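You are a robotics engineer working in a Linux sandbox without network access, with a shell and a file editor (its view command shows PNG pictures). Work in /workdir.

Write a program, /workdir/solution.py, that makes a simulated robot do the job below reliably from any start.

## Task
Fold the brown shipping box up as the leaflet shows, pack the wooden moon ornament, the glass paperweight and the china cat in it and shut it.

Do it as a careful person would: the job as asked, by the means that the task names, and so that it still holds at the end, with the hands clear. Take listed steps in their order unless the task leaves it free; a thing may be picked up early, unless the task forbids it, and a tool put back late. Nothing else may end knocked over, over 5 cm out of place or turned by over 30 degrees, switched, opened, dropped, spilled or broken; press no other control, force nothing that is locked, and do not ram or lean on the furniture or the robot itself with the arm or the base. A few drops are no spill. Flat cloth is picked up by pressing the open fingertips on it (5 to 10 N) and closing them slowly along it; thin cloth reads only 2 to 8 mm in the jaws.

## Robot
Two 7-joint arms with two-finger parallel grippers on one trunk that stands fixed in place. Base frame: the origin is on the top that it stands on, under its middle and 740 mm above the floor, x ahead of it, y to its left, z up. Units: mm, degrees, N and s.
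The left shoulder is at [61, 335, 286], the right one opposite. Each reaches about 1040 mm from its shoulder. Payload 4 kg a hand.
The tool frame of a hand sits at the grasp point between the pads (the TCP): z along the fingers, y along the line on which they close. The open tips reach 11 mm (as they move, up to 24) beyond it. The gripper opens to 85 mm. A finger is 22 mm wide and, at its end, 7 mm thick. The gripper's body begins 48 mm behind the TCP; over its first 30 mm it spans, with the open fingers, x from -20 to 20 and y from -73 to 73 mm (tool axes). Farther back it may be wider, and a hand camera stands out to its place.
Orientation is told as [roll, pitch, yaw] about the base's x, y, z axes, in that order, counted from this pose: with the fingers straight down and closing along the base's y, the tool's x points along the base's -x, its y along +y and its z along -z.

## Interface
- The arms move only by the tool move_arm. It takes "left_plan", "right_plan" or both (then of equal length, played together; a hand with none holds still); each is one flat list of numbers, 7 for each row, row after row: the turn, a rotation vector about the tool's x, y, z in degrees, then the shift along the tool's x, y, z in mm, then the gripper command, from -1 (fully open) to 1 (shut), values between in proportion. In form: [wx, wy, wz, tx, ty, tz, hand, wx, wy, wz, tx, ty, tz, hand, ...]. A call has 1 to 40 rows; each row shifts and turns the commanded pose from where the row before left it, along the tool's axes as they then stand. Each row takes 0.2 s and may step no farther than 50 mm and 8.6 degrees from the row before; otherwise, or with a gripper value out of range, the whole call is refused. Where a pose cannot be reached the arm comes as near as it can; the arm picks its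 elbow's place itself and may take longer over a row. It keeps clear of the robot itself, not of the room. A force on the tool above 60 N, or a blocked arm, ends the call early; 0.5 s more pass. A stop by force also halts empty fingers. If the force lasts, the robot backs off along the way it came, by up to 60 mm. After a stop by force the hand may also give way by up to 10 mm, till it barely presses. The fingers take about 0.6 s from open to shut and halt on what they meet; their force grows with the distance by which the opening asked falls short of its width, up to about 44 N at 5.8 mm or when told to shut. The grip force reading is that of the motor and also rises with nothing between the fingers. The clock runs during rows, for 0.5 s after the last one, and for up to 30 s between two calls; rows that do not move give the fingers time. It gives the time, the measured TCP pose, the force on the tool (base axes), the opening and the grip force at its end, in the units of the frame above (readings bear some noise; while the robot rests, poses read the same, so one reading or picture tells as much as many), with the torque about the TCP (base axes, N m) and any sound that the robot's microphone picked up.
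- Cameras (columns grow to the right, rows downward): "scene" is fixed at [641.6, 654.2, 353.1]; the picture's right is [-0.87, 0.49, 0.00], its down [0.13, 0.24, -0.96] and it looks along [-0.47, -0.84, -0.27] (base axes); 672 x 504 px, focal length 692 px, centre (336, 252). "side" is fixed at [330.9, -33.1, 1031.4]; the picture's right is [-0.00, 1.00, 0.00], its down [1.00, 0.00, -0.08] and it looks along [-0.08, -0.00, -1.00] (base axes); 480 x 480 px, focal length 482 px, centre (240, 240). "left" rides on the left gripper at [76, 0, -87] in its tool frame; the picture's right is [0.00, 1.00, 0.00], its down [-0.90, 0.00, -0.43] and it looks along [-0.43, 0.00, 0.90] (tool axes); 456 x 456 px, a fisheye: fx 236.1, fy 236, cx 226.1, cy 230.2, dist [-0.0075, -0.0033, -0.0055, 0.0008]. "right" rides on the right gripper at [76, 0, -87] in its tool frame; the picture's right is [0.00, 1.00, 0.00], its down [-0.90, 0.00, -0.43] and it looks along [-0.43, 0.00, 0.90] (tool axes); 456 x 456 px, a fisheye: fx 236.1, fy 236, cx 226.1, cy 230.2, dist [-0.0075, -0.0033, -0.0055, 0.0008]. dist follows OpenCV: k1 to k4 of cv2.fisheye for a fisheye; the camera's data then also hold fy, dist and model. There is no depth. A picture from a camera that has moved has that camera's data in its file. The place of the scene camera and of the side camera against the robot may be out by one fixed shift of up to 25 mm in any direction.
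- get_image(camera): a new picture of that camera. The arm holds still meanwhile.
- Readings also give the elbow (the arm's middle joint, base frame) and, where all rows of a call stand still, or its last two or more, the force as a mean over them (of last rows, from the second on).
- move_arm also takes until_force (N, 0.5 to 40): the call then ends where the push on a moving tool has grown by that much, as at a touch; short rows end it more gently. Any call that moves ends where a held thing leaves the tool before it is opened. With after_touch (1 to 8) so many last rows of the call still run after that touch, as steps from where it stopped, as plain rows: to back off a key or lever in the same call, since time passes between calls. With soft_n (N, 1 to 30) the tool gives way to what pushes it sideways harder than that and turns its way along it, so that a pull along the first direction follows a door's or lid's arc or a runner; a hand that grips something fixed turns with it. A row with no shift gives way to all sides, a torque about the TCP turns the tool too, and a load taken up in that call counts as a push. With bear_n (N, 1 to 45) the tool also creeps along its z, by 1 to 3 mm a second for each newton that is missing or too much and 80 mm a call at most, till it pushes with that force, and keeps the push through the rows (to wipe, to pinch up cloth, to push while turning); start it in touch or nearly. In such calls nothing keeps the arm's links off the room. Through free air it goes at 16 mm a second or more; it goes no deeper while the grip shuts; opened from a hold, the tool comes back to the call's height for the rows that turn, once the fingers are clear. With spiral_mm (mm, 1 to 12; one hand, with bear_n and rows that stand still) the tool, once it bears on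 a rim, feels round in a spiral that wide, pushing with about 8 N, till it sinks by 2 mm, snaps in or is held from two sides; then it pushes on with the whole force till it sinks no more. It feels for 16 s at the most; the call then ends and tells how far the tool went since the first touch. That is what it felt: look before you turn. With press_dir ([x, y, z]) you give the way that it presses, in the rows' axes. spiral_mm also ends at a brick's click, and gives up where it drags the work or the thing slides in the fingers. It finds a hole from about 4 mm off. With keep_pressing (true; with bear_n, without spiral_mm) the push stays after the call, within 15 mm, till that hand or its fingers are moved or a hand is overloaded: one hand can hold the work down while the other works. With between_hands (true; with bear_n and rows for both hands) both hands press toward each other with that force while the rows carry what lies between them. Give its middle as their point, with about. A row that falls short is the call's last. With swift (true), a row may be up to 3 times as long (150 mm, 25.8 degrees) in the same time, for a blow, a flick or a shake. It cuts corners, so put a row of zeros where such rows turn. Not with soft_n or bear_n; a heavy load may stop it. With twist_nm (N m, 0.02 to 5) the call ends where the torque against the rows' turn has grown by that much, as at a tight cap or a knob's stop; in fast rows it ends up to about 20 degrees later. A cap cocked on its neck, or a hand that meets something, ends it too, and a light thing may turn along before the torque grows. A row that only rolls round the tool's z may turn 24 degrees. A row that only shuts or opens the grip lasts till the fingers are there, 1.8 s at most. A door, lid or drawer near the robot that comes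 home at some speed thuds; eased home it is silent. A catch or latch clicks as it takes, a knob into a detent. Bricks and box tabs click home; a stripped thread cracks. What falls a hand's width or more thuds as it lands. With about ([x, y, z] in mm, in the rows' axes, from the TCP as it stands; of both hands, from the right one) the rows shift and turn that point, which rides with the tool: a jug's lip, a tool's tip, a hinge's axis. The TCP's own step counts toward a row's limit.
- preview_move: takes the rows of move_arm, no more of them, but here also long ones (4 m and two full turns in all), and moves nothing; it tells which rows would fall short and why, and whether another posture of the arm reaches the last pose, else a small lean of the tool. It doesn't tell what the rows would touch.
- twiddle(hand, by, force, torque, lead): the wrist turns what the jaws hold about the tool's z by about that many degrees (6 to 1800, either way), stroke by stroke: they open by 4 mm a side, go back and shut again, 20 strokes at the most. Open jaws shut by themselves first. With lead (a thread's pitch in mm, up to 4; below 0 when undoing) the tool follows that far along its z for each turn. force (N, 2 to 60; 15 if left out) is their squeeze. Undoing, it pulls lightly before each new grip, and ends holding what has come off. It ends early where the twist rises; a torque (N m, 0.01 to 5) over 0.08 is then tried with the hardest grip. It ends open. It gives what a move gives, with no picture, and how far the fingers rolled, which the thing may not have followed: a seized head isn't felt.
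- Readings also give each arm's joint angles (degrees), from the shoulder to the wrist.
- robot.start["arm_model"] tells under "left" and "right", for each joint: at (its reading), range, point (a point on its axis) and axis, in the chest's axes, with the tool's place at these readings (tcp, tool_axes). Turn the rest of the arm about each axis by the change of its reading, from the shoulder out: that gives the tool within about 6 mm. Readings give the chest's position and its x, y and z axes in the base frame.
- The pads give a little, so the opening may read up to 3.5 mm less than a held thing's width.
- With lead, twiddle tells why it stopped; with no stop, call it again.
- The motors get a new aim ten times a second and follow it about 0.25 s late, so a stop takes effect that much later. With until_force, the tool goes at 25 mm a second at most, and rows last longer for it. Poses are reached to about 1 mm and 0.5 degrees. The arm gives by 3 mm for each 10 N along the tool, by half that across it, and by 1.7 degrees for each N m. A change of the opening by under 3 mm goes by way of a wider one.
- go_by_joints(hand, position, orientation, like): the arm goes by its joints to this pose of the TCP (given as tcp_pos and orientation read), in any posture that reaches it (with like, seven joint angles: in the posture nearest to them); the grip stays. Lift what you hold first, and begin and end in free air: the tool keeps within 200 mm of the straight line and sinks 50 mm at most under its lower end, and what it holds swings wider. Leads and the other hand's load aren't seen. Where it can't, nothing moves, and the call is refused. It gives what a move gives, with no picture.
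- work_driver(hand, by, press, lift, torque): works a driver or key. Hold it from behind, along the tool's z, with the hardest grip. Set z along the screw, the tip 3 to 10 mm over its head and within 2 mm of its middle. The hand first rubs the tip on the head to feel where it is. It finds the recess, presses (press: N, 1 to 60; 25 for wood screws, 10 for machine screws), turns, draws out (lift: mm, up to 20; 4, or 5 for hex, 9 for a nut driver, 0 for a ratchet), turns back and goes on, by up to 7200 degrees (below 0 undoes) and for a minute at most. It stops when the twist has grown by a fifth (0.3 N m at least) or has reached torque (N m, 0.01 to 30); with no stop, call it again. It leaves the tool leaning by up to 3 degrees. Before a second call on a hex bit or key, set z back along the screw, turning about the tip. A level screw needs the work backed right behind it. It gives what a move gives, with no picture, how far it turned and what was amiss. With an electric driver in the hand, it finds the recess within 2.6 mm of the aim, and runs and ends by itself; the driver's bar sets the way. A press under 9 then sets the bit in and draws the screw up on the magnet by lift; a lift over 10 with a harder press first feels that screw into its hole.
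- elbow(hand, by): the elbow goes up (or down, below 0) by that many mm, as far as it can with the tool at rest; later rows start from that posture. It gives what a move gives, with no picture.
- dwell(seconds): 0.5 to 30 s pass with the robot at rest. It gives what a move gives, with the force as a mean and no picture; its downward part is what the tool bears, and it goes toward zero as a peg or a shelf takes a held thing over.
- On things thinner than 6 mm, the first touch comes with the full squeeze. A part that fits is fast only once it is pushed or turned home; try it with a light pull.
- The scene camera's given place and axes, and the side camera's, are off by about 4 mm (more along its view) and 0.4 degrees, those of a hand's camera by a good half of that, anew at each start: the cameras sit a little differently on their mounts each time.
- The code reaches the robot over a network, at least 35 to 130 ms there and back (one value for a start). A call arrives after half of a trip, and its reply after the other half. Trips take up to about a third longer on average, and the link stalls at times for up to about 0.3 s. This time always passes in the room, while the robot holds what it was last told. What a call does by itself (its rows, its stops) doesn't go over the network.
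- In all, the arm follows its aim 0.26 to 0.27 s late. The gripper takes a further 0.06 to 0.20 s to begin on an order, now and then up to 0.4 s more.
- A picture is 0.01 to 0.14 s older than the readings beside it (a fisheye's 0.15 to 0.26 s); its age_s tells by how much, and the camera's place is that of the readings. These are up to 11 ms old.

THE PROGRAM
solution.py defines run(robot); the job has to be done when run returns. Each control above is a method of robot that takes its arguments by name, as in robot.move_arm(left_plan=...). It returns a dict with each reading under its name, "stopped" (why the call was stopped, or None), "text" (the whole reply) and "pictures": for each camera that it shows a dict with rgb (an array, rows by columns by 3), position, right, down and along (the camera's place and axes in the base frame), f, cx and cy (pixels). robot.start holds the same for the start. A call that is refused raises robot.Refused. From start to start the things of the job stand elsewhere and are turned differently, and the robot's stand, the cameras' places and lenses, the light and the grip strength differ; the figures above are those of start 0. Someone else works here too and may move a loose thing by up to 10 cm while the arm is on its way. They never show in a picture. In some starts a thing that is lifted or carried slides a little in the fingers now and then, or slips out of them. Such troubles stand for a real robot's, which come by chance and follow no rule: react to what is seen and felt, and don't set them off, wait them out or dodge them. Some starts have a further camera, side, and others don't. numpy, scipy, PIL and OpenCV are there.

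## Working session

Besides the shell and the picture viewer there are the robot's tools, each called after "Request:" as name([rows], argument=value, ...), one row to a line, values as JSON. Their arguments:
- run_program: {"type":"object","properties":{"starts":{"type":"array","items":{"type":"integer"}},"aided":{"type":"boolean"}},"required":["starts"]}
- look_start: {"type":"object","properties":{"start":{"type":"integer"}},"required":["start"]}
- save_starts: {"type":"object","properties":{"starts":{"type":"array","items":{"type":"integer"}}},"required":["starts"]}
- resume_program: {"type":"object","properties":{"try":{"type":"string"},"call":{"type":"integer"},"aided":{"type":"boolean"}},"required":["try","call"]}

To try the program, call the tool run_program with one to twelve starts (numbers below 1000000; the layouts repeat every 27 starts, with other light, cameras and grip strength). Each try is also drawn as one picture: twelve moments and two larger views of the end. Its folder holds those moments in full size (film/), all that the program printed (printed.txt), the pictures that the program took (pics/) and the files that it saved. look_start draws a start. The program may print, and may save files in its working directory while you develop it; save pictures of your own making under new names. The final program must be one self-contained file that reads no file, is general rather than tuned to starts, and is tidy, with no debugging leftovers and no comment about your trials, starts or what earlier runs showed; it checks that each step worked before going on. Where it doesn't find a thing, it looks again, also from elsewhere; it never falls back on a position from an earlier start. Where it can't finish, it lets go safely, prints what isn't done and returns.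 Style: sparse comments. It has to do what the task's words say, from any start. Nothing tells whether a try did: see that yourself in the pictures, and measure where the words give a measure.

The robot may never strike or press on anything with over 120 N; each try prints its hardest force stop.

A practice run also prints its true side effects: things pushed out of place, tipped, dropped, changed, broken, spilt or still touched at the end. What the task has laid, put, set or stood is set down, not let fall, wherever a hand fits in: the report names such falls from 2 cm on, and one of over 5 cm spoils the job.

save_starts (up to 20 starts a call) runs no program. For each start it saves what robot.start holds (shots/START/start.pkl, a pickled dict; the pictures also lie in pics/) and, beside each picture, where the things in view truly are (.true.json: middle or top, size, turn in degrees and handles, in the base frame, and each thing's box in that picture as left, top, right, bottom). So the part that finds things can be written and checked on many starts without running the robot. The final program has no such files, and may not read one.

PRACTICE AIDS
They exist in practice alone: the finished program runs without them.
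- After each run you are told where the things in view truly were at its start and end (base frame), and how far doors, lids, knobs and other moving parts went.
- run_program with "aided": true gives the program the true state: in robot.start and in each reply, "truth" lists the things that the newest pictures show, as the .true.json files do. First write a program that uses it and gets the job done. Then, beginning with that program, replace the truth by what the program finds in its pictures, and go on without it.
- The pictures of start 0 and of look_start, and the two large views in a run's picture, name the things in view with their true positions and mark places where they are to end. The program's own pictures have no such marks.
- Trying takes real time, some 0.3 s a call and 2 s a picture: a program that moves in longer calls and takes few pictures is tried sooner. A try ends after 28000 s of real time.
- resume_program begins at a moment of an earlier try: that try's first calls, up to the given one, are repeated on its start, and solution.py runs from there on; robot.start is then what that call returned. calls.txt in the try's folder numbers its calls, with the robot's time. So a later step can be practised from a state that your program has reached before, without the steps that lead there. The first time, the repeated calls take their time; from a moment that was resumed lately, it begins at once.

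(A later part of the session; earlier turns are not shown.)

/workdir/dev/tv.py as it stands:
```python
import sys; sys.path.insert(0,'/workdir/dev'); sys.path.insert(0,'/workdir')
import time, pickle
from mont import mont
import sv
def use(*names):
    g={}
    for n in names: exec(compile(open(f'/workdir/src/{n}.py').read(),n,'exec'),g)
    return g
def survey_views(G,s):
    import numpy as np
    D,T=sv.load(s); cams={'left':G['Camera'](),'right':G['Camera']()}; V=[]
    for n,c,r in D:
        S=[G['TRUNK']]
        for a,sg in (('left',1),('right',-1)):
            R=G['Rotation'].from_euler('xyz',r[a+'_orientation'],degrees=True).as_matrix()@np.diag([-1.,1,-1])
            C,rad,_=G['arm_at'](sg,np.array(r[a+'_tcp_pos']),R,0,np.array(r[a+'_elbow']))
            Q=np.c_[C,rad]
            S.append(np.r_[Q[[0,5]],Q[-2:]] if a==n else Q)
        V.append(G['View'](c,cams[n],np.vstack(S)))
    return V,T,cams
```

```bash
cd /workdir; cat src/h_job.py src/e_robot.py
```

```text
class Slide(Step):
    """Slides the box through these places: by a standing wall, or else by pressing on the flat blank."""

    def __init__(self, box, places):
        self.box, self.places = box, places
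        walls = {(s * (99 + 35 * cosd(box.angles['side' + tag])), y): abs(y) / 30 for s, tag in ((1, '+'), (-1, '-'))
                 for y in (0, 35, -35) if 68 < box.angles['side' + tag] < 112}
        if box.angles['inner'] > 80:
            walls |= {(x, -73): abs(x) / 40 for x in (0, 50, -50)}
        self.pinch, self.gap = bool(walls), 28 if walls else WIDE
        ways = styles(spot=walls or {(0, 0): .5, (0, 50): 0, (0, -50): 1, (0, 190): 3},
                      turn=any_yaw(180 if walls else 90), lean=tilts(15, 30, 42))
        self.work = Role(ways, self.path, gap=self.gap, with_box=False, bears=not walls)

    def poses(self, way, places):
        yaw = way.turn + 90 * (self.pinch and way.spot[1] != -73)
        z, end = (30 + abs(way.lean) / 7, TIP) if self.pinch else (3 + abs(way.lean) / 5.5, OPEN_TIP)
        pose = reach_to((*way.spot, z), yaw, toward(yaw, way.lean), end=end)
        return [Frame(*place).pose(pose) for place in places]

    def path(self, way):
        poses = self.poses(way, [*self.places[:-1:2], self.places[-1]])
        return [raised_to(poses[0], HOVER), *poses, raised_to(poses[-1], HOVER)]

    def motion(self, job, arm, way):
        start, *path = self.poses(way, [job.box.place, *self.places[1:]])
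        if self.pinch:
            job.move(arm, raised_to(start, 62), step=25, rest=1)
            if job.move(arm, start, step=5, until_force=5):
                raise Trouble('a finger came down on the wall')
            job.grip(arm, 0)
            if arm.gap > 1:
                job.move(arm, *path, step=15, spin=5.1)
                job.box = job.box.moved(self.places[-1])
            job.grip(arm, self.gap)
        else:
            job.touch(arm, start)
            job.press(arm, 7)
            job.press(arm, 7, between(arm.aim, [shifted(arm.aim, pose[0] - start[0]) for pose in path], 15))
            job.box = job.box.moved((*self.places[-1, :2], job.box.yaw))


# The job

class Job(Hands):
    """Keeps track of the room, the box and the ornaments, and sees the steps through."""

    def __init__(self, robot):
        super().__init__(robot)
        self.room, self.box, self.ornaments, self.views = Room(), None, ornaments(), []

    def note(self, *a, **k):
        pass

    def travel(self, goals):
        """Takes the hands to these poses by free ways, parking them first if they are in each other's way."""
        legs = [(arm, pose) for arm, pose in goals.items() if norm(pose[0] - arm.aim[0]) + norm(twist(pose[1], arm.aim[1])) > 2]
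        if not legs:
            return
        idle = [arm for arm in self.arms.values() if not arm.pressing and not arm.carrying]
        asides = [[(arm, spot)] for arm in idle for spot in parking(arm.side)]
        asides += [[(arm, parking(arm.side)[k]) for arm in arms] for k in (1, 0, 2) for arms in (idle, idle[::-1])]
        orders = [legs, legs[::-1]][:len(legs)] + [aside + sorted(goals.items(), key=lambda leg: leg[0] is aside[0][0]) for aside in asides if aside]
        for order in orders:
            paths = self.routes(order, len(goals) == 2)
            if paths and self.follow(paths):
                for arm in goals:
                    self.raise_elbow(arm)
                return
        raise Trouble('there is no free way for the hands')

    def routes(self, legs, paired):
        """The paths for these moves, one after another. Hands that are meant to work together may end up close."""
        poses, spheres = {arm: arm.aim for arm in self.arms.values()}, {arm: arm.spheres() for arm in self.arms.values()}
        card, paths = self.box.raised() if self.box else (), []
        for k, (arm, pose) in enumerate(legs, 1):
            gap, other = arm.gap if arm.carrying else max(arm.opening, arm.gap), spheres[self.arms[-arm.side]]
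            margin, *there = self.room.margin(arm.side, *pose, gap)
            if margin < LEAST - 6 or apart(*there, *other) < (LEAST - 6 if paired and k == len(legs) else 12):
                return None
            paths.append((arm, route(arm.side, poses[arm], pose, gap, self.room, card, other, arm.carrying)))
            if not paths[-1][1]:
                return None
            poses[arm], spheres[arm] = pose, there
        return paths

    def follow(self, paths):
        """Plays the paths, two of them at once where the arms stay well apart. Returns whether they could be followed."""
        if len(paths) == 2 and paths[0][0] is not paths[1][0]:
            count = max(len(path) for _, path in paths)
            spheres = [arm_at(arm.side, *stacked(path + path[-1:] * (count - len(path))), max(arm.gap, arm.opening))[:2] for arm, path in paths]
            if apart(*spheres[0], *spheres[1]).min() > 22 and self.reaches(dict(paths)):
                self.play(dict(paths))
                return True
        for k, (arm, path) in enumerate(paths):
            if not self.reaches({arm: path}):
                for each in self.arms.values():
                    self.raise_elbow(each)
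                if not self.reaches({arm: path}):
                    return False
            self.play({arm: between(arm.aim, path)}, rest=2 * (k == len(paths) - 1))
        return True

    def clear_of(self, arm, poses):
        """A parking place for the other hand that leaves this arm free at these poses."""
        rated = PARKED[-arm.side].rate(-arm.side, None, self.room, self.arms[-arm.side])
        gaps = apart(rated.centres, rated.radii, *arm_at(arm.side, *stacked(poses), WIDE)[:2]).min(1)
        return parking(-arm.side)[(np.minimum(rated.margins, gaps - 20) - rated.costs).argmax()]

    def hold(self, arm, pose, force):
        """Presses the box down and sees where that has left it."""
        if abs(self.touch(arm, self.box.pose(pose), above=12) - 1) > 8:
            raise Trouble('the holding hand met something unexpected')
        self.press(arm, force)
        if self.locate(self.look()) > 25:
            raise Trouble('the box has shifted')

    def put_down(self, arm):
        """Lowers whatever a hand still holds till it stands, and opens."""
        if arm.carrying and arm.gap > 25:
            self.move(arm, shifted(arm.aim, (2 - tip_of(arm.aim)[2]) * UP), step=5, until_force=3)
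        arm.carrying = False
        self.grip(arm, max(60, min(arm.gap + 14, WIDE)))

    def lookouts(self):
        """Views from further out along the table, one after another."""
        lid_side = 1 if cosd(self.box.yaw) > 0 else -1
        for side, spot in product((lid_side, -lid_side), (2, 3)):
            yield from self.views_from(self.arms[side], parking(side)[spot])

    def views_from(self, arm, pose):
        if self.room.margin(arm.side, *pose, arm.gap)[0] > 25:
            try:
                self.travel({arm: pose})
            except Trouble:
                return
            yield self.look(arm)

    def survey(self):
        """Finds the blank and the ornaments, learns the cameras' mounts from the blank and maps the room."""
        for arm in self.arms.values():
            arm.opening = 0
        self.play({arm: between(arm.aim, [raised_to(arm.aim, 330)]) for arm in self.arms.values()})
        views, match = [], 0
        for k, (x, y, yaw) in enumerate(((370, 200, 0), (330, 150, -90), (300, 110, -170), (430, 150, -130), (380, 290, -130))):
            if k < 3 or match < .55:
                self.travel({arm: reach_to((x, y * side, 330), yaw * side) for side, arm in self.arms.items()})
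                views += self.look()
            if k >= 2 and match < .55:
                learn_colours(views[2:])
                match, self.box = find_box(views, Box(0, 0, 0))
        if match < .4:
            raise Trouble('the flat box is nowhere in sight')
        learn_colours(views, self.box)
        self.box = fit_box(views, self.box, {}, calibrate=True)[0]
        self.take_stock(views)
        side = 1 if cosd(self.box.yaw) > 0 else -1
        for x, y, yaw in ((370, 420, -90), (130, 660, 0)):
            views += next(self.views_from(self.arms[side], reach_to((x, y * side, 330), yaw * side)), [])
        self.box = fit_box(views, self.box, {}, calibrate=True, reaches=(5, 4))[0]
        self.take_stock(views)

    def take_stock(self, views):
        for ornament in self.ornaments:
            match, place = find_ornament(views, ornament, self.box, self.off_the_card)
            ornament.place = fit_ornament(views, ornament, place)[1] if match > .25 else None
        self.room.map(views, self.box, [ornament.place.origin for ornament in self.ornaments if ornament.place])

    def off_the_card(self, points):
        return np.abs((self.box.local(points)[..., :2] - (0, 65)) / (130, 230)).max(-1) > 1

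    def update_room(self, but=None):
        self.room.set_loose([ornament.place.origin for ornament in self.ornaments
                             if ornament.place and not ornament.packed and ornament is not but])

    def sight(self, ornament, views):
        """Updates an ornament's place from views that should show it; it may have been moved or dropped."""
        last = ornament.place
        share, ornament.place = fit_ornament(views, ornament, last)
        if share < .55:
            match, place = find_ornament(views, ornament, self.box, lambda points: norm(points - last.origin) < 170)
            share, ornament.place = fit_ornament(views, ornament, place) if match > .2 else (0, None)
        self.note('sight', name=ornament.name, share=share, place=ornament.place)
        if share < .4:
            ornament.place = None
        return ornament.place

    def search(self, ornament):
        side = 1 if cosd(self.box.yaw) > 0 else -1
        arm = self.arms[side]
        for x, y, yaw in ((330, 150, -90), (300, 110, -170), (370, 420, -90), (130, 660, 0), (370, 420, 170)):
            for views in self.views_from(arm, reach_to((x, y * side, 330), yaw * side)):
                match, place = find_ornament(views, ornament, self.box)
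                if match > .4:
                    ornament.place = fit_ornament(views, ornament, place)[1]
                    return ornament.place
        raise Trouble(f'the {ornament.name} is nowhere in sight')

    def locate(self, views, far=False):
        """Fits the box to new views. Returns how far it is from where it was thought to be."""
        before, self.views = self.box, views
        loose = {name: 5 for name, angle in before.angles.items() if abs(angle) > 3}
        box, share = fit_box(views, before, loose)
        if share < .5 or far:
            other, better = fit_box(views, find_box(views, before, before.yaw + np.arange(-36, 37, 3))[1], loose)
            box, share = (other, better) if better > share + .05 else (box, share)
        self.note('locate', box=box, share=share)
        if share < .25:
            raise Trouble('the box is not where it was')
        self.box = box
        return norm((box.place - before.place) * (1, 1, 2))

    def choose(self, options):
        """Which of these sets of crease angles the last views agree with best. The box takes it on."""
        scores = [sum(view.agreement(self.box.folded(angles)) for view in self.views)
                  - sum(abs(angle - self.box.angles[name]) for name, angle in angles.items()) for angles in options]
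        self.note('choose', scores=np.array(scores) - max(scores))
        self.box = self.box.folded(options[np.argmax(scores)])
        self.locate(self.views)
        return np.argmax(scores)

    def measure(self, panel, angles):
        self.choose([{panel: angle} for angle in (self.box.angles[panel], *angles)])
        return self.box.angles[panel]

    def begin(self, plan, starts, opening):
        worker, helper = self.arms[plan.side], self.arms[-plan.side]
        worker.opening, helper.opening = opening, 0
        self.travel({helper: starts[1] or parking(-plan.side)[plan.help.spot], worker: starts[0]})
        return self.locate(self.look()) < 15

    def lift_hands(self, first):
        for side in (first, -first):
            self.lift(self.arms[side], HOVER)

    def slide_toward(self, place):
        """Slides the box as far toward a place as one hand can take it in one go."""
        way = Slides(self.box, self.room).way_to(place)
        counts = () if way is None else sorted({max(2, round(len(way) * share)) for share in (1, .8, .6, .4, .2, 0)}, reverse=True)
        legs = [Slide(self.box, way[:count]) for count in counts]
        for wanted in (8, LEAST):
            for slide in legs:
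                plan = arrange(slide, self.box, self.room, self.arms)
                if plan.margin > wanted:
                    self.note('slide', place=place, stop=slide.places[-1], plan=plan)
                    if self.begin(plan, (slide.path(plan.work)[0], None), slide.gap):
                        slide.motion(self, self.arms[plan.side], plan.work)
                        self.lift(self.arms[plan.side], HOVER + 50)
                        self.locate(self.look(), far=True)
                    return True
        return False

    def make_room(self, groups):
        """Picks the next step, sliding the box to a better place first if it needs one."""
        def score(step):
            return prospect(step, self.box, self.room)

        for step in sum(groups, []):
            step.consider(self)
        now = max(map(score, groups[0]))
        for place, promise in Slides(self.box, self.room).targets(groups)[:4] if now < FAIR else ():
            self.note('place', place=place, promise=promise, now=now, step=groups[0][0].name)
            slides = 0
            while slides < 7 and promise > now + 2 and self.slide_toward(place):
                slides += 1
                off = norm((place - self.box.place) * (1, 1, 2 * (len(self.box.raised()) > 0)))
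                if off < 6 or off < 25 and max(map(score, groups[0])) > min(FAIR, promise - 2):
                    break
            if slides:
                break
        return max(groups[0], key=score)

    def work_through(self, groups):
        """Does the groups of steps in their order, taking each step off once it is done."""
        while groups:
            failures = 0
            while groups[0]:
                try:
                    step = self.make_room(groups)
                    if step.attempt(self):
                        groups[0].remove(step)
                        continue
                except Trouble as trouble:
                    print(f'Before {groups[0][0].name}: {trouble}.')
                    self.recover()
                failures += 1
                if failures > 4:
                    raise Trouble('repeated tries failed')
            groups.pop(0)

    def withdraw(self):
        for arm in self.arms.values():
            if arm.carrying or arm.gap > arm.opening + 1:
                self.put_down(arm)
        self.lift_hands(1 if self.arms[-1].pressing else -1)
        self.travel({arm: reach_to((330, 170 * side, 330), -100 * side) for side, arm in self.arms.items()})

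    def recover(self):
        try:
            self.withdraw()
            self.locate(self.look(), far=True)
        except Trouble as trouble:
            print(f'While looking again: {trouble}.')


def run(robot):
    job, groups = Job(robot), None
    try:
        job.survey()
        groups = all_steps(job.ornaments)
        job.work_through(groups)
        print('The box is folded, packed and shut.')
    except Trouble as trouble:
        left = ', '.join(step.name for group in groups for step in group) if groups else 'the whole job'
        print(f'Stopped, as {trouble}. Not done: {left}.')
    try:
        job.withdraw()
    except Trouble as trouble:
        print(f'The hands could not be drawn back, as {trouble}.')
# Moving and feeling

def shortfalls(reply):
    """The rows that a reply says fall short, and by how much (a degree counts as 2 mm)."""
    found = re.findall(r'row (\d+):[^()]*?short by ([\d.]+) mm and ([\d.]+) degrees', reply['text'])
    return [(int(row), max(float(mm), 2 * float(degrees))) for row, mm, degrees in found]


class Arm:
    """One arm's readings, and the pose and opening that it was last told."""

    def __init__(self, name, side, reply):
        self.name, self.side, self.camera = name, side, Camera()
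        self.read(reply)
        self.aim, self.opening = self.pose, min(self.gap, WIDE)
        self.pressing = self.carrying = False

    def read(self, reply):
        def reading(key):
            return np.array(reply[f'{self.name}_{key}'], float)

        axes = Rotation.from_euler('xyz', reading('orientation'), degrees=True).as_matrix() * (-1, 1, -1)
        self.pose, self.elbow, self.gap = (reading('tcp_pos'), axes), reading('elbow'), float(reading('finger_gap'))
        self.force = reading('mean force' if f'{self.name}_mean force' in reply else 'contact_force')

    @property
    def lag(self):
        return self.pose[0] - self.aim[0]

    def spheres(self):
        return arm_at(self.side, *self.pose, self.gap, self.elbow)[:2]

    def rows(self, path):
        rows = []
        for (p, axes), (q, turned) in zip([self.aim] + path, path):
            rows += [*twist(axes, turned), *(axes.T @ (q - p)), 1 - 2 * self.opening / WIDE]
        return [float(value) for value in rows]


class Hands:
    """The robot's controls, in terms of poses in the base frame."""

    def __init__(self, robot):
        self.robot, self.clicks = robot, 0
        self.arms = {1: Arm('left', 1, robot.start), -1: Arm('right', -1, robot.start)}

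    def call(self, control, **arguments):
        try:
            reply = getattr(self.robot, control)(**arguments)
        except self.robot.Refused as refusal:
            raise Trouble(f'a call was refused ({refusal})') from refusal
        if 'left_tcp_pos' in reply:
            for arm in self.arms.values():
                arm.read(reply)
        self.clicks += sum(line.count('click') for line in reply['text'].split('\n') if line.startswith('heard'))
        return reply

    def play(self, paths, rest=2, **options):
        """Plays the arms' paths together. Returns whether a touch that was asked for ended them."""
        count = max(map(len, paths.values())) + rest
        paths = {arm: path + path[-1:] * (count - len(path)) for arm, path in paths.items()}
        reply = self.call('move_arm', **{arm.name + '_plan': arm.rows(path[:40]) for arm, path in paths.items()}, **options)
        stop, short = reply['stopped'], shortfalls(reply)
        for arm, path in paths.items():
            arm.aim = arm.pose if stop or short else path[:40][-1]
        if stop and 'changed by as much' in stop:
            return True
        if stop and ('held thing left' not in stop or any(arm.carrying for arm in paths)):
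            raise Trouble(stop)
        if any(miss > 12 for _, miss in short):
            raise Trouble('a pose was out of reach')
        done = int(re.search(r'row (\d+)', stop)[1]) if stop else min((row for row, _ in short), default=40)
        return done < count and self.play({arm: between(arm.aim, path[done:]) for arm, path in paths.items()}, 0, **options)

    def move(self, arm, *poses, step=45, spin=8, **options):
        return self.play({arm: between(arm.aim, poses, step, spin)}, **options)

    def dwell(self, seconds):
        self.call('dwell', seconds=seconds)

    def grip(self, arm, opening):
        arm.opening = opening
        self.play({arm: [arm.aim]}, rest=3)

    def touch(self, arm, pose, above=9, below=7, force=3):
        """Lowers the hand onto what is expected at pose. Returns how far above that it touched."""
        self.move(arm, shifted(pose, (above + 14) * UP), shifted(pose, above * UP), step=30, rest=1)
        if not self.move(arm, shifted(pose, -below * UP), step=3, until_force=force):
            raise Trouble('the hand felt nothing where it should have')
        return arm.pose[0][2] - pose[0][2]

    def press(self, arm, force, path=None):
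        """Bears down, along a path if one is given, and keeps the push."""
        arm.pressing = True
        self.play({arm: path or [arm.aim] * 2}, bear_n=force, keep_pressing=True,
                  press_dir=[float(value) for value in -arm.aim[1][2]])

    def lift(self, arm, height):
        if arm.pressing:
            self.move(arm, shifted(arm.aim, 40 * UP), step=20)
            arm.aim, arm.pressing = arm.pose, False
        if tip_of(arm.aim)[2] < height - 1:
            self.move(arm, raised_to(arm.aim, height), step=35)

    def reaches(self, paths):
        """Whether the robot's own check lets the arms follow these paths."""
        count = max(map(len, paths.values()))
        picks = np.linspace(0, count - 1, min(count, 40)).round().astype(int)
        plans = {arm.name + '_plan': arm.rows([path[min(k, len(path) - 1)] for k in picks]) for arm, path in paths.items()}
        return all(miss < 8 for _, miss in shortfalls(self.call('preview_move', **plans)))

    def raise_elbow(self, arm):
        top = arm_at(arm.side, *arm.pose, 0)[0][-3]
        if norm(top - arm.elbow) > 60 and top[2] - arm.elbow[2] > 6:
            self.call('elbow', hand=arm.name, by=min(200, top[2] - arm.elbow[2] + 10))
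            arm.aim = arm.pose

    def look(self, *arms):
        views = []
        for arm in arms or self.arms.values():
            picture = self.call('get_image', camera=arm.name)['pictures'][arm.name]
            own, other = (np.column_stack(self.arms[side].spheres()) for side in (arm.side, -arm.side))
            views.append(View(picture, arm.camera, np.vstack([TRUNK, other, own[[0, 5, -2, -1]]])))
        return views
```

```bash
cd /workdir; cat src/f_plan.py src/d_room.py
```

```text
# Planning

AMPLE, FAIR, LEAST = 20, 6, -9
BEYOND_FINGERS = np.r_[2:5, 7:17]


def styles(**choices):
    """All combinations of the choices, each of which maps its values to what they cost."""
    return [SimpleNamespace(**dict(zip(choices, values)), cost=sum(choices[key][v] for key, v in zip(choices, values)))
            for values in product(*choices.values())]


def leans(*sizes):
    return {(0, 0): 0} | {tuple(toward(angle, size)): size * size / 200 for size in sizes for angle in range(0, 360, 45)}


def tilts(*sizes):
    return {0: 0} | {sign * size: size * size / 90 for size in sizes for sign in (1, -1)}


def any_yaw(spacing):
    return dict.fromkeys(range(0, 360, spacing), 0)


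class Role:
    """The ways that one hand may take its part in a step, each as key poses in the box's frame."""

    def __init__(self, ways, path, card=(), gap=0, with_box=True, bears=False):
        p, axes = stacked([stacked(path(way)) for way in ways])
        centres, radii = hand_at(p, axes, gap)
        near = np.arange(len(radii)) if bears else BEYOND_FINGERS
        clear = np.full(len(ways), 99.)
        if len(card):
            clear = (cKDTree(card).query(centres[..., near, :])[0] - radii[near]).min((1, 2)) + 16
        keep = np.flatnonzero(clear > min(22 if bears else 14, clear.max() - 4))
        self.ways, self.p, self.axes = [ways[k] for k in keep], p[keep], axes[keep]
        self.gap, self.with_box, self.bears, self.limits = gap, with_box, bears, {1: AMPLE, -1: AMPLE}
        self.costs = np.array([way.cost for way in self.ways]) + np.maximum(AMPLE - clear[keep], 0) / 4

    def rate(self, side, box, room, arm=None):
        """Each way's margin, cost and spheres with this arm."""
        p, axes = (box.point(self.p), box.axes @ self.axes) if self.with_box else (self.p, self.axes)
        margins, centres, radii = room.margin(side, p, axes, self.gap)
        costs = self.costs
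        if self.bears:
            margins = np.minimum(margins, room.front - 20 - tip_of((p, axes))[..., 0])
        if arm:
            costs = costs + norm(p[:, 0] - arm.aim[0]) / 300 + np.linalg.norm(axes[:, 0] - arm.aim[1], axis=(1, 2)) / 3
        return SimpleNamespace(margins=np.minimum(margins.min(1), self.limits[side]), costs=costs, centres=centres, radii=radii)


def parking(side):
    return [reach_to((x, side * y, 330), side * yaw) for x, y, yaw in
            ((370, 200, -60), (340, 290, -45), (370, 420, -45), (130, 660, 0), (470, 260, -90))]


PARKED = {side: Role(styles(spot=dict(enumerate([0, 0, 1, 2, 2]))), lambda way: [parking(side)[way.spot]], with_box=False)
          for side in (1, -1)}


def arrange(step, box, room, arms=None):
    """The best choice of arms and ways for a step with the box where it is."""
    best = SimpleNamespace(score=-999, margin=-999)
    for side in (1, -1):
        work = step.work.rate(side, box, room, arms and arms[side])
        if (work.margins - work.costs).max() < max(best.score, -45):
            best.score = max(best.score, min(-45, work.margins.max()) - 20)
            continue
        role = step.help or PARKED[-side]
        helper = role.rate(-side, box, room, arms and arms[-side])
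        margins = np.minimum(np.minimum(work.margins[:, None], helper.margins), step.hands_apart)
        costs = work.costs[:, None] + helper.costs
        order = np.argsort(costs - margins, axis=None)[:96]
        for batch in np.array_split(order, max(1, len(order) // 8)):
            w, h = np.unravel_index(batch, costs.shape)
            if (margins - costs)[w[0], h[0]] <= best.score:
                break
            gaps = apart(work.centres[w][:, :, None], work.radii, helper.centres[h][:, None], helper.radii).min((1, 2))
            least = np.minimum(margins[w, h], gaps)
            k = (least - costs[w, h]).argmax()
            if least[k] - costs[w[k], h[k]] > best.score:
                best = SimpleNamespace(score=least[k] - costs[w[k], h[k]], margin=least[k], side=side,
                                       work=step.work.ways[w[k]], help=role.ways[h[k]])
    return best


def setting(step, box, room):
    """How much room the card itself has for a step, and how well the table bears it."""
    clear = room.distance(box.point(step.swept)).min(initial=99) + 8
    return min(clear, room.front - box.point(step.footing)[:, 0].max())


def prospect(step, box, room):
    margin = setting(step, box, room)
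    return margin - 20 if margin < LEAST else min(margin, arrange(step, box, room).score)


class Slides:
    """The places to which the box can slide, and the ways there. Only by a standing wall can it be turned."""
    CELL = vec(20, 20, 10)

    def __init__(self, box, room):
        own = box.moved((0, 0, 0))
        self.box, self.room = box, room
        self.outline, self.standing = np.vstack(list(own.outlines().values()))[::2], own.raised()[::2]
        self.free = vec(1, 1, len(self.standing) > 0)
        cells = vec(*product(range(-20, 21), range(-36, 37), range(-18, 19) if self.free[2] else (0,)))
        places = box.place + cells[norm(cells).argsort()] * self.CELL
        places = np.vstack([box.place, places[1:][(np.abs(places[1:, :2] - (200, 0)) < (220, 400)).all(1)]])
        gaps = np.concatenate([self.gaps(part) for part in np.array_split(places, 20)])
        self.gap = gaps[0]
        keep = self.enough(places, gaps)
        self.places, self.tree = places[keep], cKDTree(places[keep] / self.CELL)
        links = self.tree.sparse_distance_matrix(self.tree, 1.8, output_type='coo_matrix')
        links.data *= 1 + np.maximum(24 - gaps[keep][links.col], 0) / 12
        self.lengths, self.previous = dijkstra(links, indices=0, return_predecessors=True)

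    def gaps(self, places):
        axes, origins = np.swapaxes(turn(UP, places[:, 2]), 1, 2), (places * (1, 1, 0))[:, None]
        return np.min([self.room.distance(origins + self.outline @ axes, self.room.furniture).min(1),
                       self.room.distance(origins + self.standing @ axes, self.room.trunk).min(1, initial=99),
                       2 * (self.room.front - 60 - places[:, 0])], 0)

    def enough(self, places, gaps):
        return gaps >= np.minimum(11, self.gap - 2 + 3 * norm((places - self.box.place) / self.CELL))

    def nearest(self, place):
        return self.tree.query(place / self.CELL)[1]

    def way_to(self, place):
        way, k = [self.box.place + (place - self.box.place) * self.free], self.nearest(place)
        while (k := self.previous[k]) > 0:
            way.append(self.places[k])
        return np.array([self.box.place, *reversed(way)]) if self.lengths[self.nearest(place)] < np.inf else None

    def targets(self, groups):
        """Places, best first: good for one of the next steps, and for many after it."""
        values, firsts = {}, {}

        def rate(places):
            places = np.array([place for place in places if tuple(place) not in values]).reshape(-1, 3)
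            for place in places[self.enough(places, self.gaps(places))] if len(places) else ():
                there, length = Frame(*place), self.lengths[self.nearest(place)]
                if length < np.inf and abs(place[1]) < 400:
                    scores = (score for group in groups for score in sorted((prospect(step, there, self.room) for step in group), reverse=True))
                    least = firsts[tuple(place)] = next(scores)
                    value = 5 * min(least, 14) - length
                    while least > 0:
                        least = min(least, next(scores, 0))
                        value += np.clip(least, 0, 14)
                    values[tuple(place)] = value
            return sorted(values, key=values.get, reverse=True)

        reached = np.flatnonzero(self.lengths < np.inf)
        order = reached[np.argsort(np.random.default_rng(0).random(len(reached)) * (self.lengths[reached] + 6))]
        for count in (500, 2000):
            ranked = rate(self.places[order[:count]])
            for seeds, size in ((5, 1), (4, 1), (3, 1), (2, .5), (1, .5), (1, .3)):
                ranked = rate([seed + move * self.CELL * self.free * size for seed in ranked[:seeds] for move in np.r_[np.eye(3), -np.eye(3)]])
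            if firsts[ranked[0]] > 0:
                break
        return [(vec(*place), firsts[place]) for place in ranked]


def as_state(side, pose):
    """A pose as fingertip position, yaw and lean, with the yaw counted the way the wrist can turn."""
    yaw, lean = yaw_and_lean(pose[1])
    outward = bearing(pose[0] - WRIST * pose[1][:, 2] - SHOULDERS[side])
    return np.r_[tip_of(pose), outward + wrap(yaw - outward), lean]


def as_poses(states):
    axes = down(states[..., 3], states[..., 4:])
    return states[..., :3] - axes @ TIP, axes


def route(side, start, goal, gap, room, card, other, load=False):
    """A free way for one arm, as poses at short steps, or None. A load is kept low."""
    a, b = as_state(side, start), as_state(side, goal)
    floor, tree = min(a[2], b[2]), cKDTree(card) if len(card) else None
    pace = vec(45, 45, 40, 8, 8, 8)

    def rate(ways):
        states = (ways[:, :-1, None] + np.linspace(0, 1, 11)[:, None] * np.diff(ways, axis=1)[:, :, None]).reshape(len(ways), -1, 6)
        p, axes = as_poses(states)
        margins, centres, radii = room.margin(side, p, axes, gap)
        margins = np.minimum(margins, apart(centres, radii, *other))
        if load:
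            centres, radii = np.concatenate([p[:, :, None], centres], 2), np.r_[26, radii]
            margins = np.minimum(margins, room.distance(p) - 30)
        if tree:
            margins = np.minimum(margins, (tree.query(centres[:, :, :17], distance_upper_bound=90)[0] - radii[:17]).min(-1))
        from_ends = [margins[:, k, None] - 1 + norm((states - end) / pace) * 6 for k, end in ((0, a), (-1, b))]
        wanted = np.minimum(np.minimum(*from_ends), 14 if load else 22)
        lack = np.maximum(wanted - margins, 0)
        rows = (np.abs(np.diff(ways, axis=1)) / pace).max(-1).sum(1)
        fit = (margins > np.minimum(wanted, 8) - 4).all(1)
        return rows + 2 * lack.max(1) + 3 * lack.mean(1) + 100 * ~fit + load * states[..., 2].mean(1) / 3, fit

    ways = []
    for height, bulge in product((0, 70, 130, 200, 270, 340), (None, 270, 340, 420)):
        first, last = (np.r_[end[:2], max(end[2], height), end[3:]] for end in (a, b))
        middle = (first + last) / 2
        if bulge:
            headings = [bearing(end[:3] - SHOULDERS[side]) for end in (a, b)]
            middle[:2] = SHOULDERS[side][:2] + toward(np.mean(headings), bulge)
        ways.append([a, first, middle, last, b])
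    ways, chance = np.array(ways), np.random.default_rng(0)
    costs, fit = rate(ways)
    for attempt in range(14):
        order = costs.argsort()[:6]
        ways, costs, fit = ways[order], costs[order], fit[order]
        if fit[0] and attempt >= (5 if load else 0):
            break
        tried = np.repeat(ways, 12, 0)
        tried[:, 1:-1] += chance.normal(size=(len(tried), 3, 6)) * pace * chance.uniform(.1, 1.5, (len(tried), 3, 1)) * (1, 1, 1, 2, .8, .8)
        tried[:, 1:-1, 2], tried[..., 4:] = np.maximum(tried[:, 1:-1, 2], floor), np.clip(tried[..., 4:], -50, 50)
        ways, (costs, fit) = np.vstack([ways, tried]), (np.r_[old, new] for old, new in zip((costs, fit), rate(tried)))
    if not fit[costs.argmin()]:
        return None
    way = ways[costs.argmin()]
    states = [np.linspace(u, v, int((np.abs(v - u) / pace).max()) + 2)[1:] for u, v in zip(way, way[1:]) if norm(v - u) > 1]
    return between(start, list(zip(*as_poses(np.vstack(states))))) if states else [goal]
# The ornaments

def rounded(length, width, rings):
    return np.array([(*toward(angle, size) * (length / 2, width / 2), z) for z, size in rings for angle in range(0, 360, 20)])


def ornaments():
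    """Their hulls, the turns after which they look alike, their colours against the table's and their spots in the box."""
    keys = 'name', 'width', 'hull', 'turns', 'red', 'yellow', 'slot'
    return [SimpleNamespace(**dict(zip(keys, values)), place=None, packed=False) for values in (
        ('wooden moon ornament', 48, vec(*product((-24, 24), (-24, 24), (0, 28))), 90, (.24, 1.2), (.1, .9), (-56, -14)),
        ('glass paperweight', 48, rounded(48, 48, ((0, 1), (10, 1), (22, .8), (30, .35))), 10, (-.7, -.06), (-1.5, -.24), (56, -14)),
        ('china cat', 40, rounded(55, 40, ((0, .75), (12, 1), (22, .7), (27, .3))), 180, (.045, .2), (-.07, .035), (0, 32)))]


def disc(radius):
    reach = np.arange(-int(radius), int(radius) + 1)
    return (np.hypot(*np.meshgrid(reach, reach)) <= radius).astype(np.uint8)


def coloured_like(view, ornament):
    red, yellow = view.tints(1)
    mask = (red > ornament.red[0]) & (red < ornament.red[1]) & (yellow > ornament.yellow[0]) & (yellow < ornament.yellow[1])
    return cv2.morphologyEx(mask.astype(np.uint8), cv2.MORPH_OPEN, disc(1.5))


def find_ornament(views, ornament, box, allowed=None):
    """The lone patch that is most like the ornament in colour and size: how like, and where it is."""
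    cell = 4
    grid = table_grid(cell, 16)
    hits, seen = plan_view(views, [coloured_like(view, ornament) for view in views], grid)
    plain, _ = plan_view(views, [view.bare_table() | (view.silhouette(box) > 0) for view in views], grid)

    def share(count, inner, outer):
        window = disc(outer / cell).astype(np.float32)
        if inner:
            window -= np.pad(disc(inner / cell), int(outer / cell) - int(inner / cell))
        total, whole = (cv2.filter2D(a.astype(np.float32), -1, window) for a in (count, seen))
        return total / np.maximum(whole, .8 * window.sum())

    score = share(hits, 0, ornament.width / 2) * (.5 + .5 * share(plain, 44, 60)) - share(hits, 36, 48)
    if allowed:
        score[~allowed(grid)] = 0
    i, j = np.unravel_index(score.argmax(), score.shape)
    return score[i, j], Frame(*grid[i, j, :2], 0)


def fit_ornament(views, ornament, place):
    """Refines an ornament's place and turn by its outline. Also returns the share of it that shows its colour."""
    masks = [coloured_like(view, ornament) * view.clear for view in views]

    def overlap(state):
        hull = Frame(*state).point(ornament.hull)
        shapes = [view.fill([cv2.convexHull(view.project(hull).astype(np.float32))[:, 0]]) * view.clear for view in views]
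        inside, area = sum(np.count_nonzero(a & b) for a, b in zip(shapes, masks)), sum(map(np.count_nonzero, shapes))
        return inside - .4 * area, inside / max(area, 100)

    state = vec(*place.origin[:2], place.yaw)
    for size in (8, 4, 2, 2, 1, 1):
        state = max((state + vec(x, y, 0) * size for x, y in product((0, -1, 1), repeat=2)), key=overlap)
        turns = range(0, ornament.turns, 10) if size > 2 else (0, -2 * size, 2 * size)
        state = max((state + vec(0, 0, angle) for angle in turns), key=overlap)
    return overlap(state)[1], Frame(*state)


# The room

def open_ground(view, box):
    """Where a picture shows the table or the flat blank, in patches too large to be gaps in print."""
    blank = cv2.dilate(view.silhouette(box), disc(6))
    patches = ndimage.label(cv2.morphologyEx(view.bare_table().astype(np.uint8) | blank, cv2.MORPH_OPEN, disc(4)))[0]
    return (patches > 0) & (np.bincount(patches.ravel())[patches] > 2500)


class Room:
    """Where the table ends, and how far any point is from the things on it and from the robot's trunk.

    Until it is mapped, all the room counts as filled to the height of the tallest things.
    """
    CELL, TALLEST, REACH = 10, 270, 500

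    def __init__(self):
        self.ground = table_grid(self.CELL, 0)
        self.axes = np.ix_(self.ground[:, 0, 0], self.ground[0, :, 1], np.arange(0., 700, self.CELL))
        self.trunk = self.distances(TRUNK)
        self.things = np.broadcast_to(self.axes[2] - self.TALLEST, self.trunk.shape)
        self.front = 0
        self.set_loose([])

    def distances(self, spheres):
        field = np.full([axis.size for axis in self.axes], 999, np.float32)
        for *centre, radius in spheres:
            squares = [np.float32(axis - c) ** 2 for axis, c in zip(self.axes, centre)]
            np.minimum(field, np.sqrt(sum(squares)) - np.float32(radius), field)
        return field

    def set_loose(self, spots):
        self.furniture = np.minimum(self.things, self.distances([(x, y, 8, 34) for x, y, _ in spots]))
        self.everything = np.minimum(self.furniture, self.trunk)

    def map(self, views, box, spots):
        """Whatever isn't bare table is a thing, as tall as no picture disproves."""
        masks = [open_ground(view, box) for view in views]
        hits, seen = plan_view(views, masks, self.ground)
        bare = (hits > 0) & (hits >= .4 * seen)
        feet = [(vec(20, 0), 105), (vec(-60, 0), 80)] + [(shoulder, 105) for shoulder in SHOULDERS.values()]
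        for place, radius in [(spot, 60) for spot in spots] + feet:
            bare |= norm(self.ground[..., :2] - place[:2]) < radius
        specks = ndimage.label(~bare)[0]
        bare |= np.bincount(specks.ravel())[specks] < 14
        patches = ndimage.label(cv2.morphologyEx(bare.astype(np.uint8), cv2.MORPH_OPEN, disc(2)))[0]
        bare = patches == np.bincount(patches[patches > 0]).argmax()
        xs, ys, zs = (axis.ravel() for axis in self.axes)
        fronts = np.where(bare, xs[:, None], 0).max(0)[np.abs(ys) < 380]
        self.front = max(np.median(fronts), np.percentile(fronts, 80) - 30) + self.CELL / 2

        blocked, levels = ~bare & (xs < self.front - 35)[:, None], zs[zs <= self.TALLEST]
        clear, _ = plan_view(views, masks, self.ground[blocked][:, None] + levels[:, None] * UP)
        solid, top = np.full((2, *bare.shape), -1.)
        solid[blocked] = np.where(clear.cumsum(1) <= (clear[:, :1] > 0), levels, 0).max(1)
        top[blocked] = np.where(clear == 0, levels, 0).max(1)
        heights = np.maximum(solid, ndimage.grey_opening(top, 7))
        heights[:, ~bare.any(0)] = np.inf
        if self.front > self.REACH:
            heights[xs > self.front + self.CELL] = np.inf
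        self.things = ndimage.distance_transform_edt(zs > heights[..., None]).astype(np.float32) * self.CELL
        self.set_loose(spots)

    def distance(self, points, field=None):
        index = np.moveaxis((points - self.ground[0, 0]) / self.CELL, -1, 0)
        return ndimage.map_coordinates(self.everything if field is None else field, index, order=1, mode='nearest')

    def margin(self, side, p, axes, gap):
        """How much room an arm has at these poses, and its spheres there."""
        centres, radii, slack = arm_at(side, p, axes, gap)
        return np.minimum((self.distance(centres) - radii).min(-1), slack), centres, radii
```

```bash
cd /workdir; cat src/c_sight.py; cat dev/mock.py dev/mk.sh
```

```text
# Seeing

MOUNT_SPREAD = vec(2.5, 2.5, 3, .005, .005, .005, .01)


class Camera:
    """What is learnt about a hand camera: its true mount and lens scale, the table's colour and the card's redness."""

    def __init__(self):
        self.mount = np.zeros(7)
        self.table, self.card = np.zeros(2), .13


class View:
    """A hand camera's picture as log colour ratios, with a mask of what isn't the robot itself."""

    def __init__(self, picture, camera, spheres):
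        self.camera, self.lens, self.place = camera, picture, np.array(picture['position'], float)
        self.axes = np.array([picture[key] for key in ('right', 'down', 'along')], float)
        self.rgb = cv2.GaussianBlur(picture['rgb'].astype(np.float32), (0, 0), .8)
        logs = np.log(self.rgb + 4)
        self.colour = logs[..., :2] - logs[..., 1:]
        self.clear = self.without_robot(spheres)

    def without_robot(self, spheres):
        height, width = self.rgb.shape[:2]
        u, v = np.meshgrid(np.arange(0, width, 2) - self.lens['cx'], np.arange(0, height, 2) - self.lens['cy'])
        angle, around = np.hypot(u, v) / self.lens['f'], np.arctan2(v, u)
        rays = np.dstack([np.sin(angle) * np.cos(around), np.sin(angle) * np.sin(around), np.cos(angle)]) @ self.axes
        offsets = spheres[:, :3] - self.place
        cones = np.sqrt(np.maximum(1 - (spheres[:, 3] / norm(offsets)) ** 2, 0))
        hidden = cv2.resize((rays @ unit(offsets).T > cones).any(2).astype(np.uint8), (width, height))
        light = self.rgb.max(2)
        patches = ndimage.label(light < min(62, .42 * np.percentile(light, 80)))[0]
        rim = np.unique(np.r_[patches[0], patches[-1], patches[:, 0], patches[:, -1]])
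        hidden |= ndimage.binary_fill_holes(np.isin(patches, rim[rim > 0]) & (np.arange(height) > height / 2)[:, None])
        hidden |= np.isin(patches, rim[rim > 0])
        return cv2.dilate(hidden, np.ones((7, 7), np.uint8)) == 0

    def project(self, points, mount=None):
        mount = self.camera.mount if mount is None else mount
        q = (points - self.place) @ self.axes.T - mount[:3]
        q = q + np.cross(mount[3:6], q)
        radius = norm(q[..., :2]) + 1e-9
        angle = np.minimum(np.arctan2(radius, q[..., 2]), 1.5)
        bent = angle * np.polyval([*self.lens['dist'][::-1], 1], angle ** 2) * (1 + mount[6])
        scale = vec(self.lens['f'], self.lens['fy'])
        return q[..., :2] * (bent / radius)[..., None] * scale + (self.lens['cx'] - .5, self.lens['cy'] - .5)

    @staticmethod
    def sample(image, pixels, order=0):
        return ndimage.map_coordinates(image.astype(np.float32), [pixels[..., 1], pixels[..., 0]], order=order)

    def fill(self, shapes):
        mask = np.zeros(self.clear.shape, np.uint8)
        for pixels in shapes:
            cv2.fillPoly(mask, [np.round(pixels * 16).astype(np.int32)], 1, shift=4)
        return mask

    def silhouette(self, box):
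        return self.fill(self.project(outline) for outline in box.outlines().values())

    def tints(self, blur=0):
        """How much redder and how much yellower than the table each pixel is."""
        colour = cv2.GaussianBlur(self.colour, (0, 0), blur) if blur else self.colour
        return np.moveaxis(colour - self.camera.table, 2, 0)

    def card(self):
        red, yellow = self.tints()
        return (red > .055) & (red < .26) & (yellow > .045)

    @cached_property
    def evidence(self):
        """For each pixel, how it speaks for card being there, and for a cut edge being there."""
        sharpness = ndimage.gaussian_gradient_magnitude(np.log(self.rgb.mean(2) + 4), 1.2)
        redness = self.tints()[0] / self.camera.card
        return self.clear * np.clip(6 * (redness - .72), -1, 1), self.clear * np.minimum(sharpness * 60 - 1, 3)

    def agreement(self, box):
        """How many pixels speak for the box having this shape."""
        edges = np.zeros(self.clear.shape, np.uint8)
        for outline in box.outlines().values():
            pixels = np.round(self.project(outline)).astype(np.int32)
            raised = np.minimum(outline[:, 2], np.roll(outline[:, 2], 1)) > 9
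            cv2.polylines(edges, np.stack([pixels, np.roll(pixels, 1, 0)], 1)[raised], False, 1, 3)
        return (self.silhouette(box) * self.evidence[0] + edges * self.evidence[1]).sum()

    def bare_table(self):
        red, yellow = self.tints(1.5)
        smooth = ndimage.gaussian_gradient_magnitude(np.log(self.rgb.mean(2) + 4), 1.2) < .018
        return (np.abs(red) < .045) & (yellow - 1.2 * red > -.034) & (yellow < .13) & smooth


def plan_view(views, masks, points):
    """For each point, the number of views that show it in their mask and the number that show it at all."""
    hits, seen = np.zeros((2, *points.shape[:-1]))
    for view, mask in zip(views, masks):
        found = view.sample(view.clear * (1 + mask), view.project(points))
        hits += found == 2
        seen += found > 0
    return hits, seen


def table_grid(cell, z):
    xs, ys = np.arange(-250, 700, cell), np.arange(-1000, 1001, cell)
    return np.stack(np.broadcast_arrays(xs[:, None], ys[None, :], float(z)), -1)


def find_box(views, shape, yaws=range(0, 360, 3)):
    """Where the box's plan matches the card-coloured part of the table best, and how well."""
    cell, half = 5, 70
    grid = table_grid(cell, 3)
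    hits, seen = plan_view(views, [view.card() for view in views], grid)
    card = np.pad((2 * hits - seen) / np.maximum(seen, 1), half).astype(np.float32)
    best = (-1, None)
    for yaw in yaws:
        plan = np.zeros((2 * half + 1,) * 2, np.uint8)
        for outline in shape.moved((0, 0, yaw)).outlines().values():
            cv2.fillPoly(plan, [np.round(outline[:, 1::-1] / cell + half).astype(np.int32)], 1)
        pattern = 2. * plan - cv2.dilate(plan, np.ones((9, 9), np.uint8))
        match = cv2.matchTemplate(card, pattern.astype(np.float32), cv2.TM_CCORR) / np.abs(pattern).sum()
        i, j = np.unravel_index(match.argmax(), match.shape)
        if match[i, j] > best[0]:
            best = (match[i, j], shape.moved((*grid[i, j, :2], yaw)))
    return best


def edge_points(box):
    """All edge points of the box, the directions of the edges there and the panels' normals."""
    parts = [(EDGES[name][0] @ axes.T + origin, EDGES[name][1] @ axes.T, np.tile(axes[:, 2], (len(EDGES[name][0]), 1)))
             for name, (axes, origin) in box.panels().items()]
    return [np.vstack(part) for part in zip(*parts)]


def match_edges(view, box, reach):
    """Pairs points of the box's expected silhouette with the nearest true ends of the card."""
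    points, tangents, faces = edge_points(box)
    pixels, shape = view.project(points), view.silhouette(box)
    normals = unit(view.project(points + tangents) - pixels)[:, ::-1] * (1, -1)
    ahead, behind = (sum(view.sample(shape, pixels + s * k * normals) for k in (2.5, 4.5)) for s in (1, -1))
    normals *= np.where(ahead > behind, -1, 1)[:, None]
    face = np.sign(dot(view.project(points + faces) - pixels, normals)) * 1.5
    pixels = view.project(points + face[:, None] * faces)
    offsets = np.arange(-reach - 3, reach + 3.1, .5)
    line = pixels[:, None] + offsets[:, None] * normals[:, None]
    red, clear = view.sample(view.tints()[0], line, 1), view.sample(view.clear, line)
    inside, outside = red[:, :-12], red[:, 12:]
    valid = (clear[:, :-12] * clear[:, 12:] > 0) & (inside > .055) & (inside < .26) & (outside < .055)
    drop = ndimage.uniform_filter1d(red[:, 3:-9] - red[:, 9:-3], 3, axis=1)
    best = (valid * drop * (1 - .4 * np.abs(offsets[6:-6]) / reach)).argmax(1)
    rows = np.arange(len(best))
    near = np.clip(best[:, None] + np.arange(-4, 5), 0, drop.shape[1] - 1)
    weights = np.maximum(drop[rows[:, None], near] - .4 * drop[rows, best, None], 1e-9)
    found = dot(weights, offsets[6:-6][near]) / weights.sum(1)
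    expected = (np.abs(ahead - behind) == 2) & (clear[:, len(offsets) // 2 - 6::12][:, :2].min(1) > 0)
    use = np.flatnonzero(expected & valid[rows, best] & (drop[rows, best] > .03))
    return SimpleNamespace(use=use, face=face[use, None], normals=normals[use], expected=expected.sum(),
                           targets=(pixels + found[:, None] * normals)[use])


def fit_box(views, box, loose, calibrate=False, reaches=(22, 14, 8, 5, 4, 4)):
    """Fits the box's place, the creases in loose (name: spread) and, if asked, the cameras' mounts.

    Returns the box and the share of its expected silhouette that was found where the fit puts it.
    """
    cameras = list({id(view.camera): view.camera for view in views}.values()) if calibrate else []
    split = 3 + len(loose)
    prior = np.r_[box.place, [box.angles[name] for name in loose], np.zeros(7 * len(cameras))]
    spread = np.r_[30, 30, 10, list(loose.values()), np.tile(MOUNT_SPREAD, len(cameras))]
    state = np.concatenate([prior[:split]] + [camera.mount for camera in cameras])

    def box_of(values):
        return Box(*values[:3], box.angles | dict(zip(loose, values[3:split])))

    def misses(values):
        points, _, faces = edge_points(box_of(values))
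        mounts = {id(camera): values[split + 7 * k:][:7] for k, camera in enumerate(cameras)}
        return np.concatenate([
            dot(view.project(points[m.use] + m.face * faces[m.use], mounts.get(id(view.camera))) - m.targets, m.normals)
            for view, m in zip(views, matches)])

    for reach in reaches:
        matches = [match_edges(view, box_of(state), reach) for view in views]
        miss = misses(state)
        slopes = np.stack([(misses(state + step) - miss) * 100 for step in np.diag(spread) / 100], 1)
        change = np.zeros(len(state))
        for _ in range(4):
            weighted = slopes.T * (.1 / (1 + ((miss + slopes @ change) / (reach / 4)) ** 2))
            change = -np.linalg.solve(weighted @ slopes + np.eye(len(state)), weighted @ miss + (state - prior) / spread)
        state = state + change * spread
        for k, camera in enumerate(cameras):
            camera.mount = state[split + 7 * k:][:7]
    found = (np.abs(misses(state)) < 2).sum()
    return box_of(state), found / max(60, sum(m.expected for m in matches))


def learn_colours(views, box=None):
    """Takes the colours from the box and beside it or, lacking one, the table's from the pictures at large."""
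    for camera in {view.camera for view in views}:
        table, card = [], [np.zeros((0, 2))]
        for view in (view for view in views if view.camera is camera):
            region, colour = view.clear, cv2.GaussianBlur(view.colour, (0, 0), 1.5)
            if box:
                shape = view.silhouette(box)
                near, far = (cv2.dilate(shape, np.ones((size, size), np.uint8)) for size in (9, 41))
                card.append(colour[region & (shape > 0)])
                region = region & (far > near)
            table.append(colour[region])
        table, card = np.vstack(table), np.vstack(card)
        if box:
            beige = table[:, 1] - 1.2 * table[:, 0]
            table = table[beige > np.percentile(beige, 80) - .025]
        if len(table) > 200:
            camera.table = np.median(table, 0) + (0, 0 if box else .03)
        if len(card) > 200:
            camera.card = np.clip(np.median(card[:, 0]) - camera.table[0], .09, .17)
"""Kinematic dry run of the planner on saved surveys: python3 mock.py 29 35"""
from tv import *
G=use('a_base','b_model','c_sight','d_room','e_robot','f_plan','g_steps','h_job'); globals().update(G)
np.set_printoptions(precision=0,suppress=True,linewidth=200)
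import os
def fmt(v):
    if isinstance(v,SimpleNamespace): return '{'+' '.join(f'{k}={fmt(x)}' for k,x in vars(v).items() if k!='cost')+'}'
    if isinstance(v,(float,np.floating)): return f'{v:.0f}'
    if isinstance(v,(tuple,list,np.ndarray)): return '('+','.join(fmt(x) for x in v)+')'
    return str(v)
class Mock(Job):
    def __init__(s,start):
        D,T=sv.load(start); s.start=start
        super().__init__(SimpleNamespace(start=D[-1][2])); s.rows=0; s.worst={}; s.quiet=set(); s.log=[]
    def survey(s):
        f=f'/tmp/sv{s.start}.pkl'
        V,T,cams=survey_views(G,s.start); t=T['brown shipping box']; s.box=Box(*t['centre'][:2],t['yaw']); learn_colours(V,s.box)
        for o in s.ornaments: o.place=Frame(*T[o.name]['centre'][:2],T[o.name]['yaw'])
        if os.environ.get('AWAY'):
            s.room.map(V,s.box,[o.place.origin for o in s.ornaments])
            for o,p in zip(s.ornaments,eval(os.environ['AWAY'])): o.place=Frame(*p,0)
            s.update_room()
        else: s.room.map(V,s.box,[o.place.origin for o in s.ornaments])
        s.trail=[s.box]; s.spots=[o.place.origin for o in s.ornaments]
    def note(s,tag,**k):
        if tag in ('plan','place','slide','carry'): s.log.append(f'{tag} '+' '.join(fmt(v) for v in k.values()) if tag!='slide' or '-v' in sys.argv else f"slide   {fmt(k['stop'])} m{k['plan'].margin:.0f}")
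        if tag in('plan','carry'): s.step=k.get('step',len(s.log)); s.margins=getattr(s,'margins',[])+[round(k['plan'].margin)]
        if tag=='slide': s.trail.append(s.box.moved(k['stop']))
    def play(s,paths,rest=2,**o):
        n=max(map(len,paths.values())); s.rows+=n+rest+3
        for a,p in paths.items():
            for (u,A),(v,B) in zip([a.aim]+p,p): assert norm(v-u)<50 and norm(twist(A,B))<8.6,(norm(v-u),norm(twist(A,B)))
            m,C,r=s.room.margin(a.side,*stacked(p),a.gap); b=s.arms[-a.side]
            if b not in paths: m=np.minimum(m,apart(C,r,*b.spheres()))
            key=getattr(s,'step','-')
            if m.min()<-12 and '-v' in sys.argv: k=m.argmin(); d=s.room.distance(C[k])-r; s.log.append(f'LOW {a.name} {m.min():.0f} at {fmt(tip_of(p[k]))} {k}/{len(p)} room {d.min():.0f}@{d.argmin()} slack {arm_at(a.side,*p[k],0)[2]:.0f} {sys._getframe(1).f_code.co_name} {sys._getframe(2).f_code.co_name}')
            s.worst[key]=min(s.worst.get(key,99),m.min())
            a.aim=a.pose=p[-1]; a.elbow=arm_at(a.side,*a.pose,0)[0][-3]; a.gap=a.opening if not a.carrying else a.gap
        return False
    def touch(s,a,pose,**k): s.move(a,pose); return 0
    def grip(s,a,g):
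        a.opening=g; a.gap=g or (46 if tip_of(a.aim)[2]<15 else 3)
    def dwell(s,t): s.rows+=5*t
    def routes(s,legs,card):
        r=super().routes(legs,card)
        if not r and '-v' in sys.argv: s.log.append('NOROUTE '+' '.join(f'{a.name} {fmt(as_state(a.side,a.aim))}->{fmt(as_state(a.side,p))}' for a,p in legs))
        return r
    def reaches(s,p): return True
    def look(s,*a): return []
    def locate(s,v,far=False): return 0
    def sight(s,o,v): return o.place
def _perform(step,s,plan):
    w,h=s.arms[plan.side],s.arms[-plan.side]
    if isinstance(step,TuckWings): s.play({a:between(a.aim,[s.box.pose(p) for p in step.path(y)]) for a,y in ((w,plan.work),(h,plan.help))}); return
    if step.help: s.move(h,s.box.pose(step.hold_pose(plan.help)))
    s.move(w,*[s.box.pose(p) for p in step.path(plan.work)])
for c in (Crease,Ear,FrontUp,RollOver,BackUp,Preclose,TuckWings,Shut): c.perform=_perform; c.done=lambda s,j:True
if __name__=='__main__':
    verbose='-v' in sys.argv
    for st in [int(a) for a in sys.argv[1:] if a!='-v']:
        t0=time.time(); j=Mock(st); G['Job']=lambda r:j; print('==',st,st%27); run(None)
        if verbose: print('\n'.join(j.log))
        else: print('\n'.join(l for l in j.log if l.startswith(('place','slide'))).replace('\nslide  ',' >')[:1200])
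        from plot import plot; cv2.imwrite(f'/tmp/mock{st}.png',plot(G,j.room,j.trail,j.spots,f'{st} L{st%27}'))
        print('margins',j.margins); print('worst',[round(v) for v in j.worst.values()],'rows',j.rows,'cpu',round(time.time()-t0))
# usage: mk.sh starts... ; runs the dry run on two CPUs
cd /workdir/dev; export OMP_NUM_THREADS=1 OPENBLAS_NUM_THREADS=1
echo "$@" | tr ' ' '\n' | xargs -P2 -I{} sh -c 'timeout 500 python3 mock.py {} > /tmp/mock{}.txt 2>&1'
for s in "$@"; do cut -c1-170 /tmp/mock$s.txt | uniq; done
```

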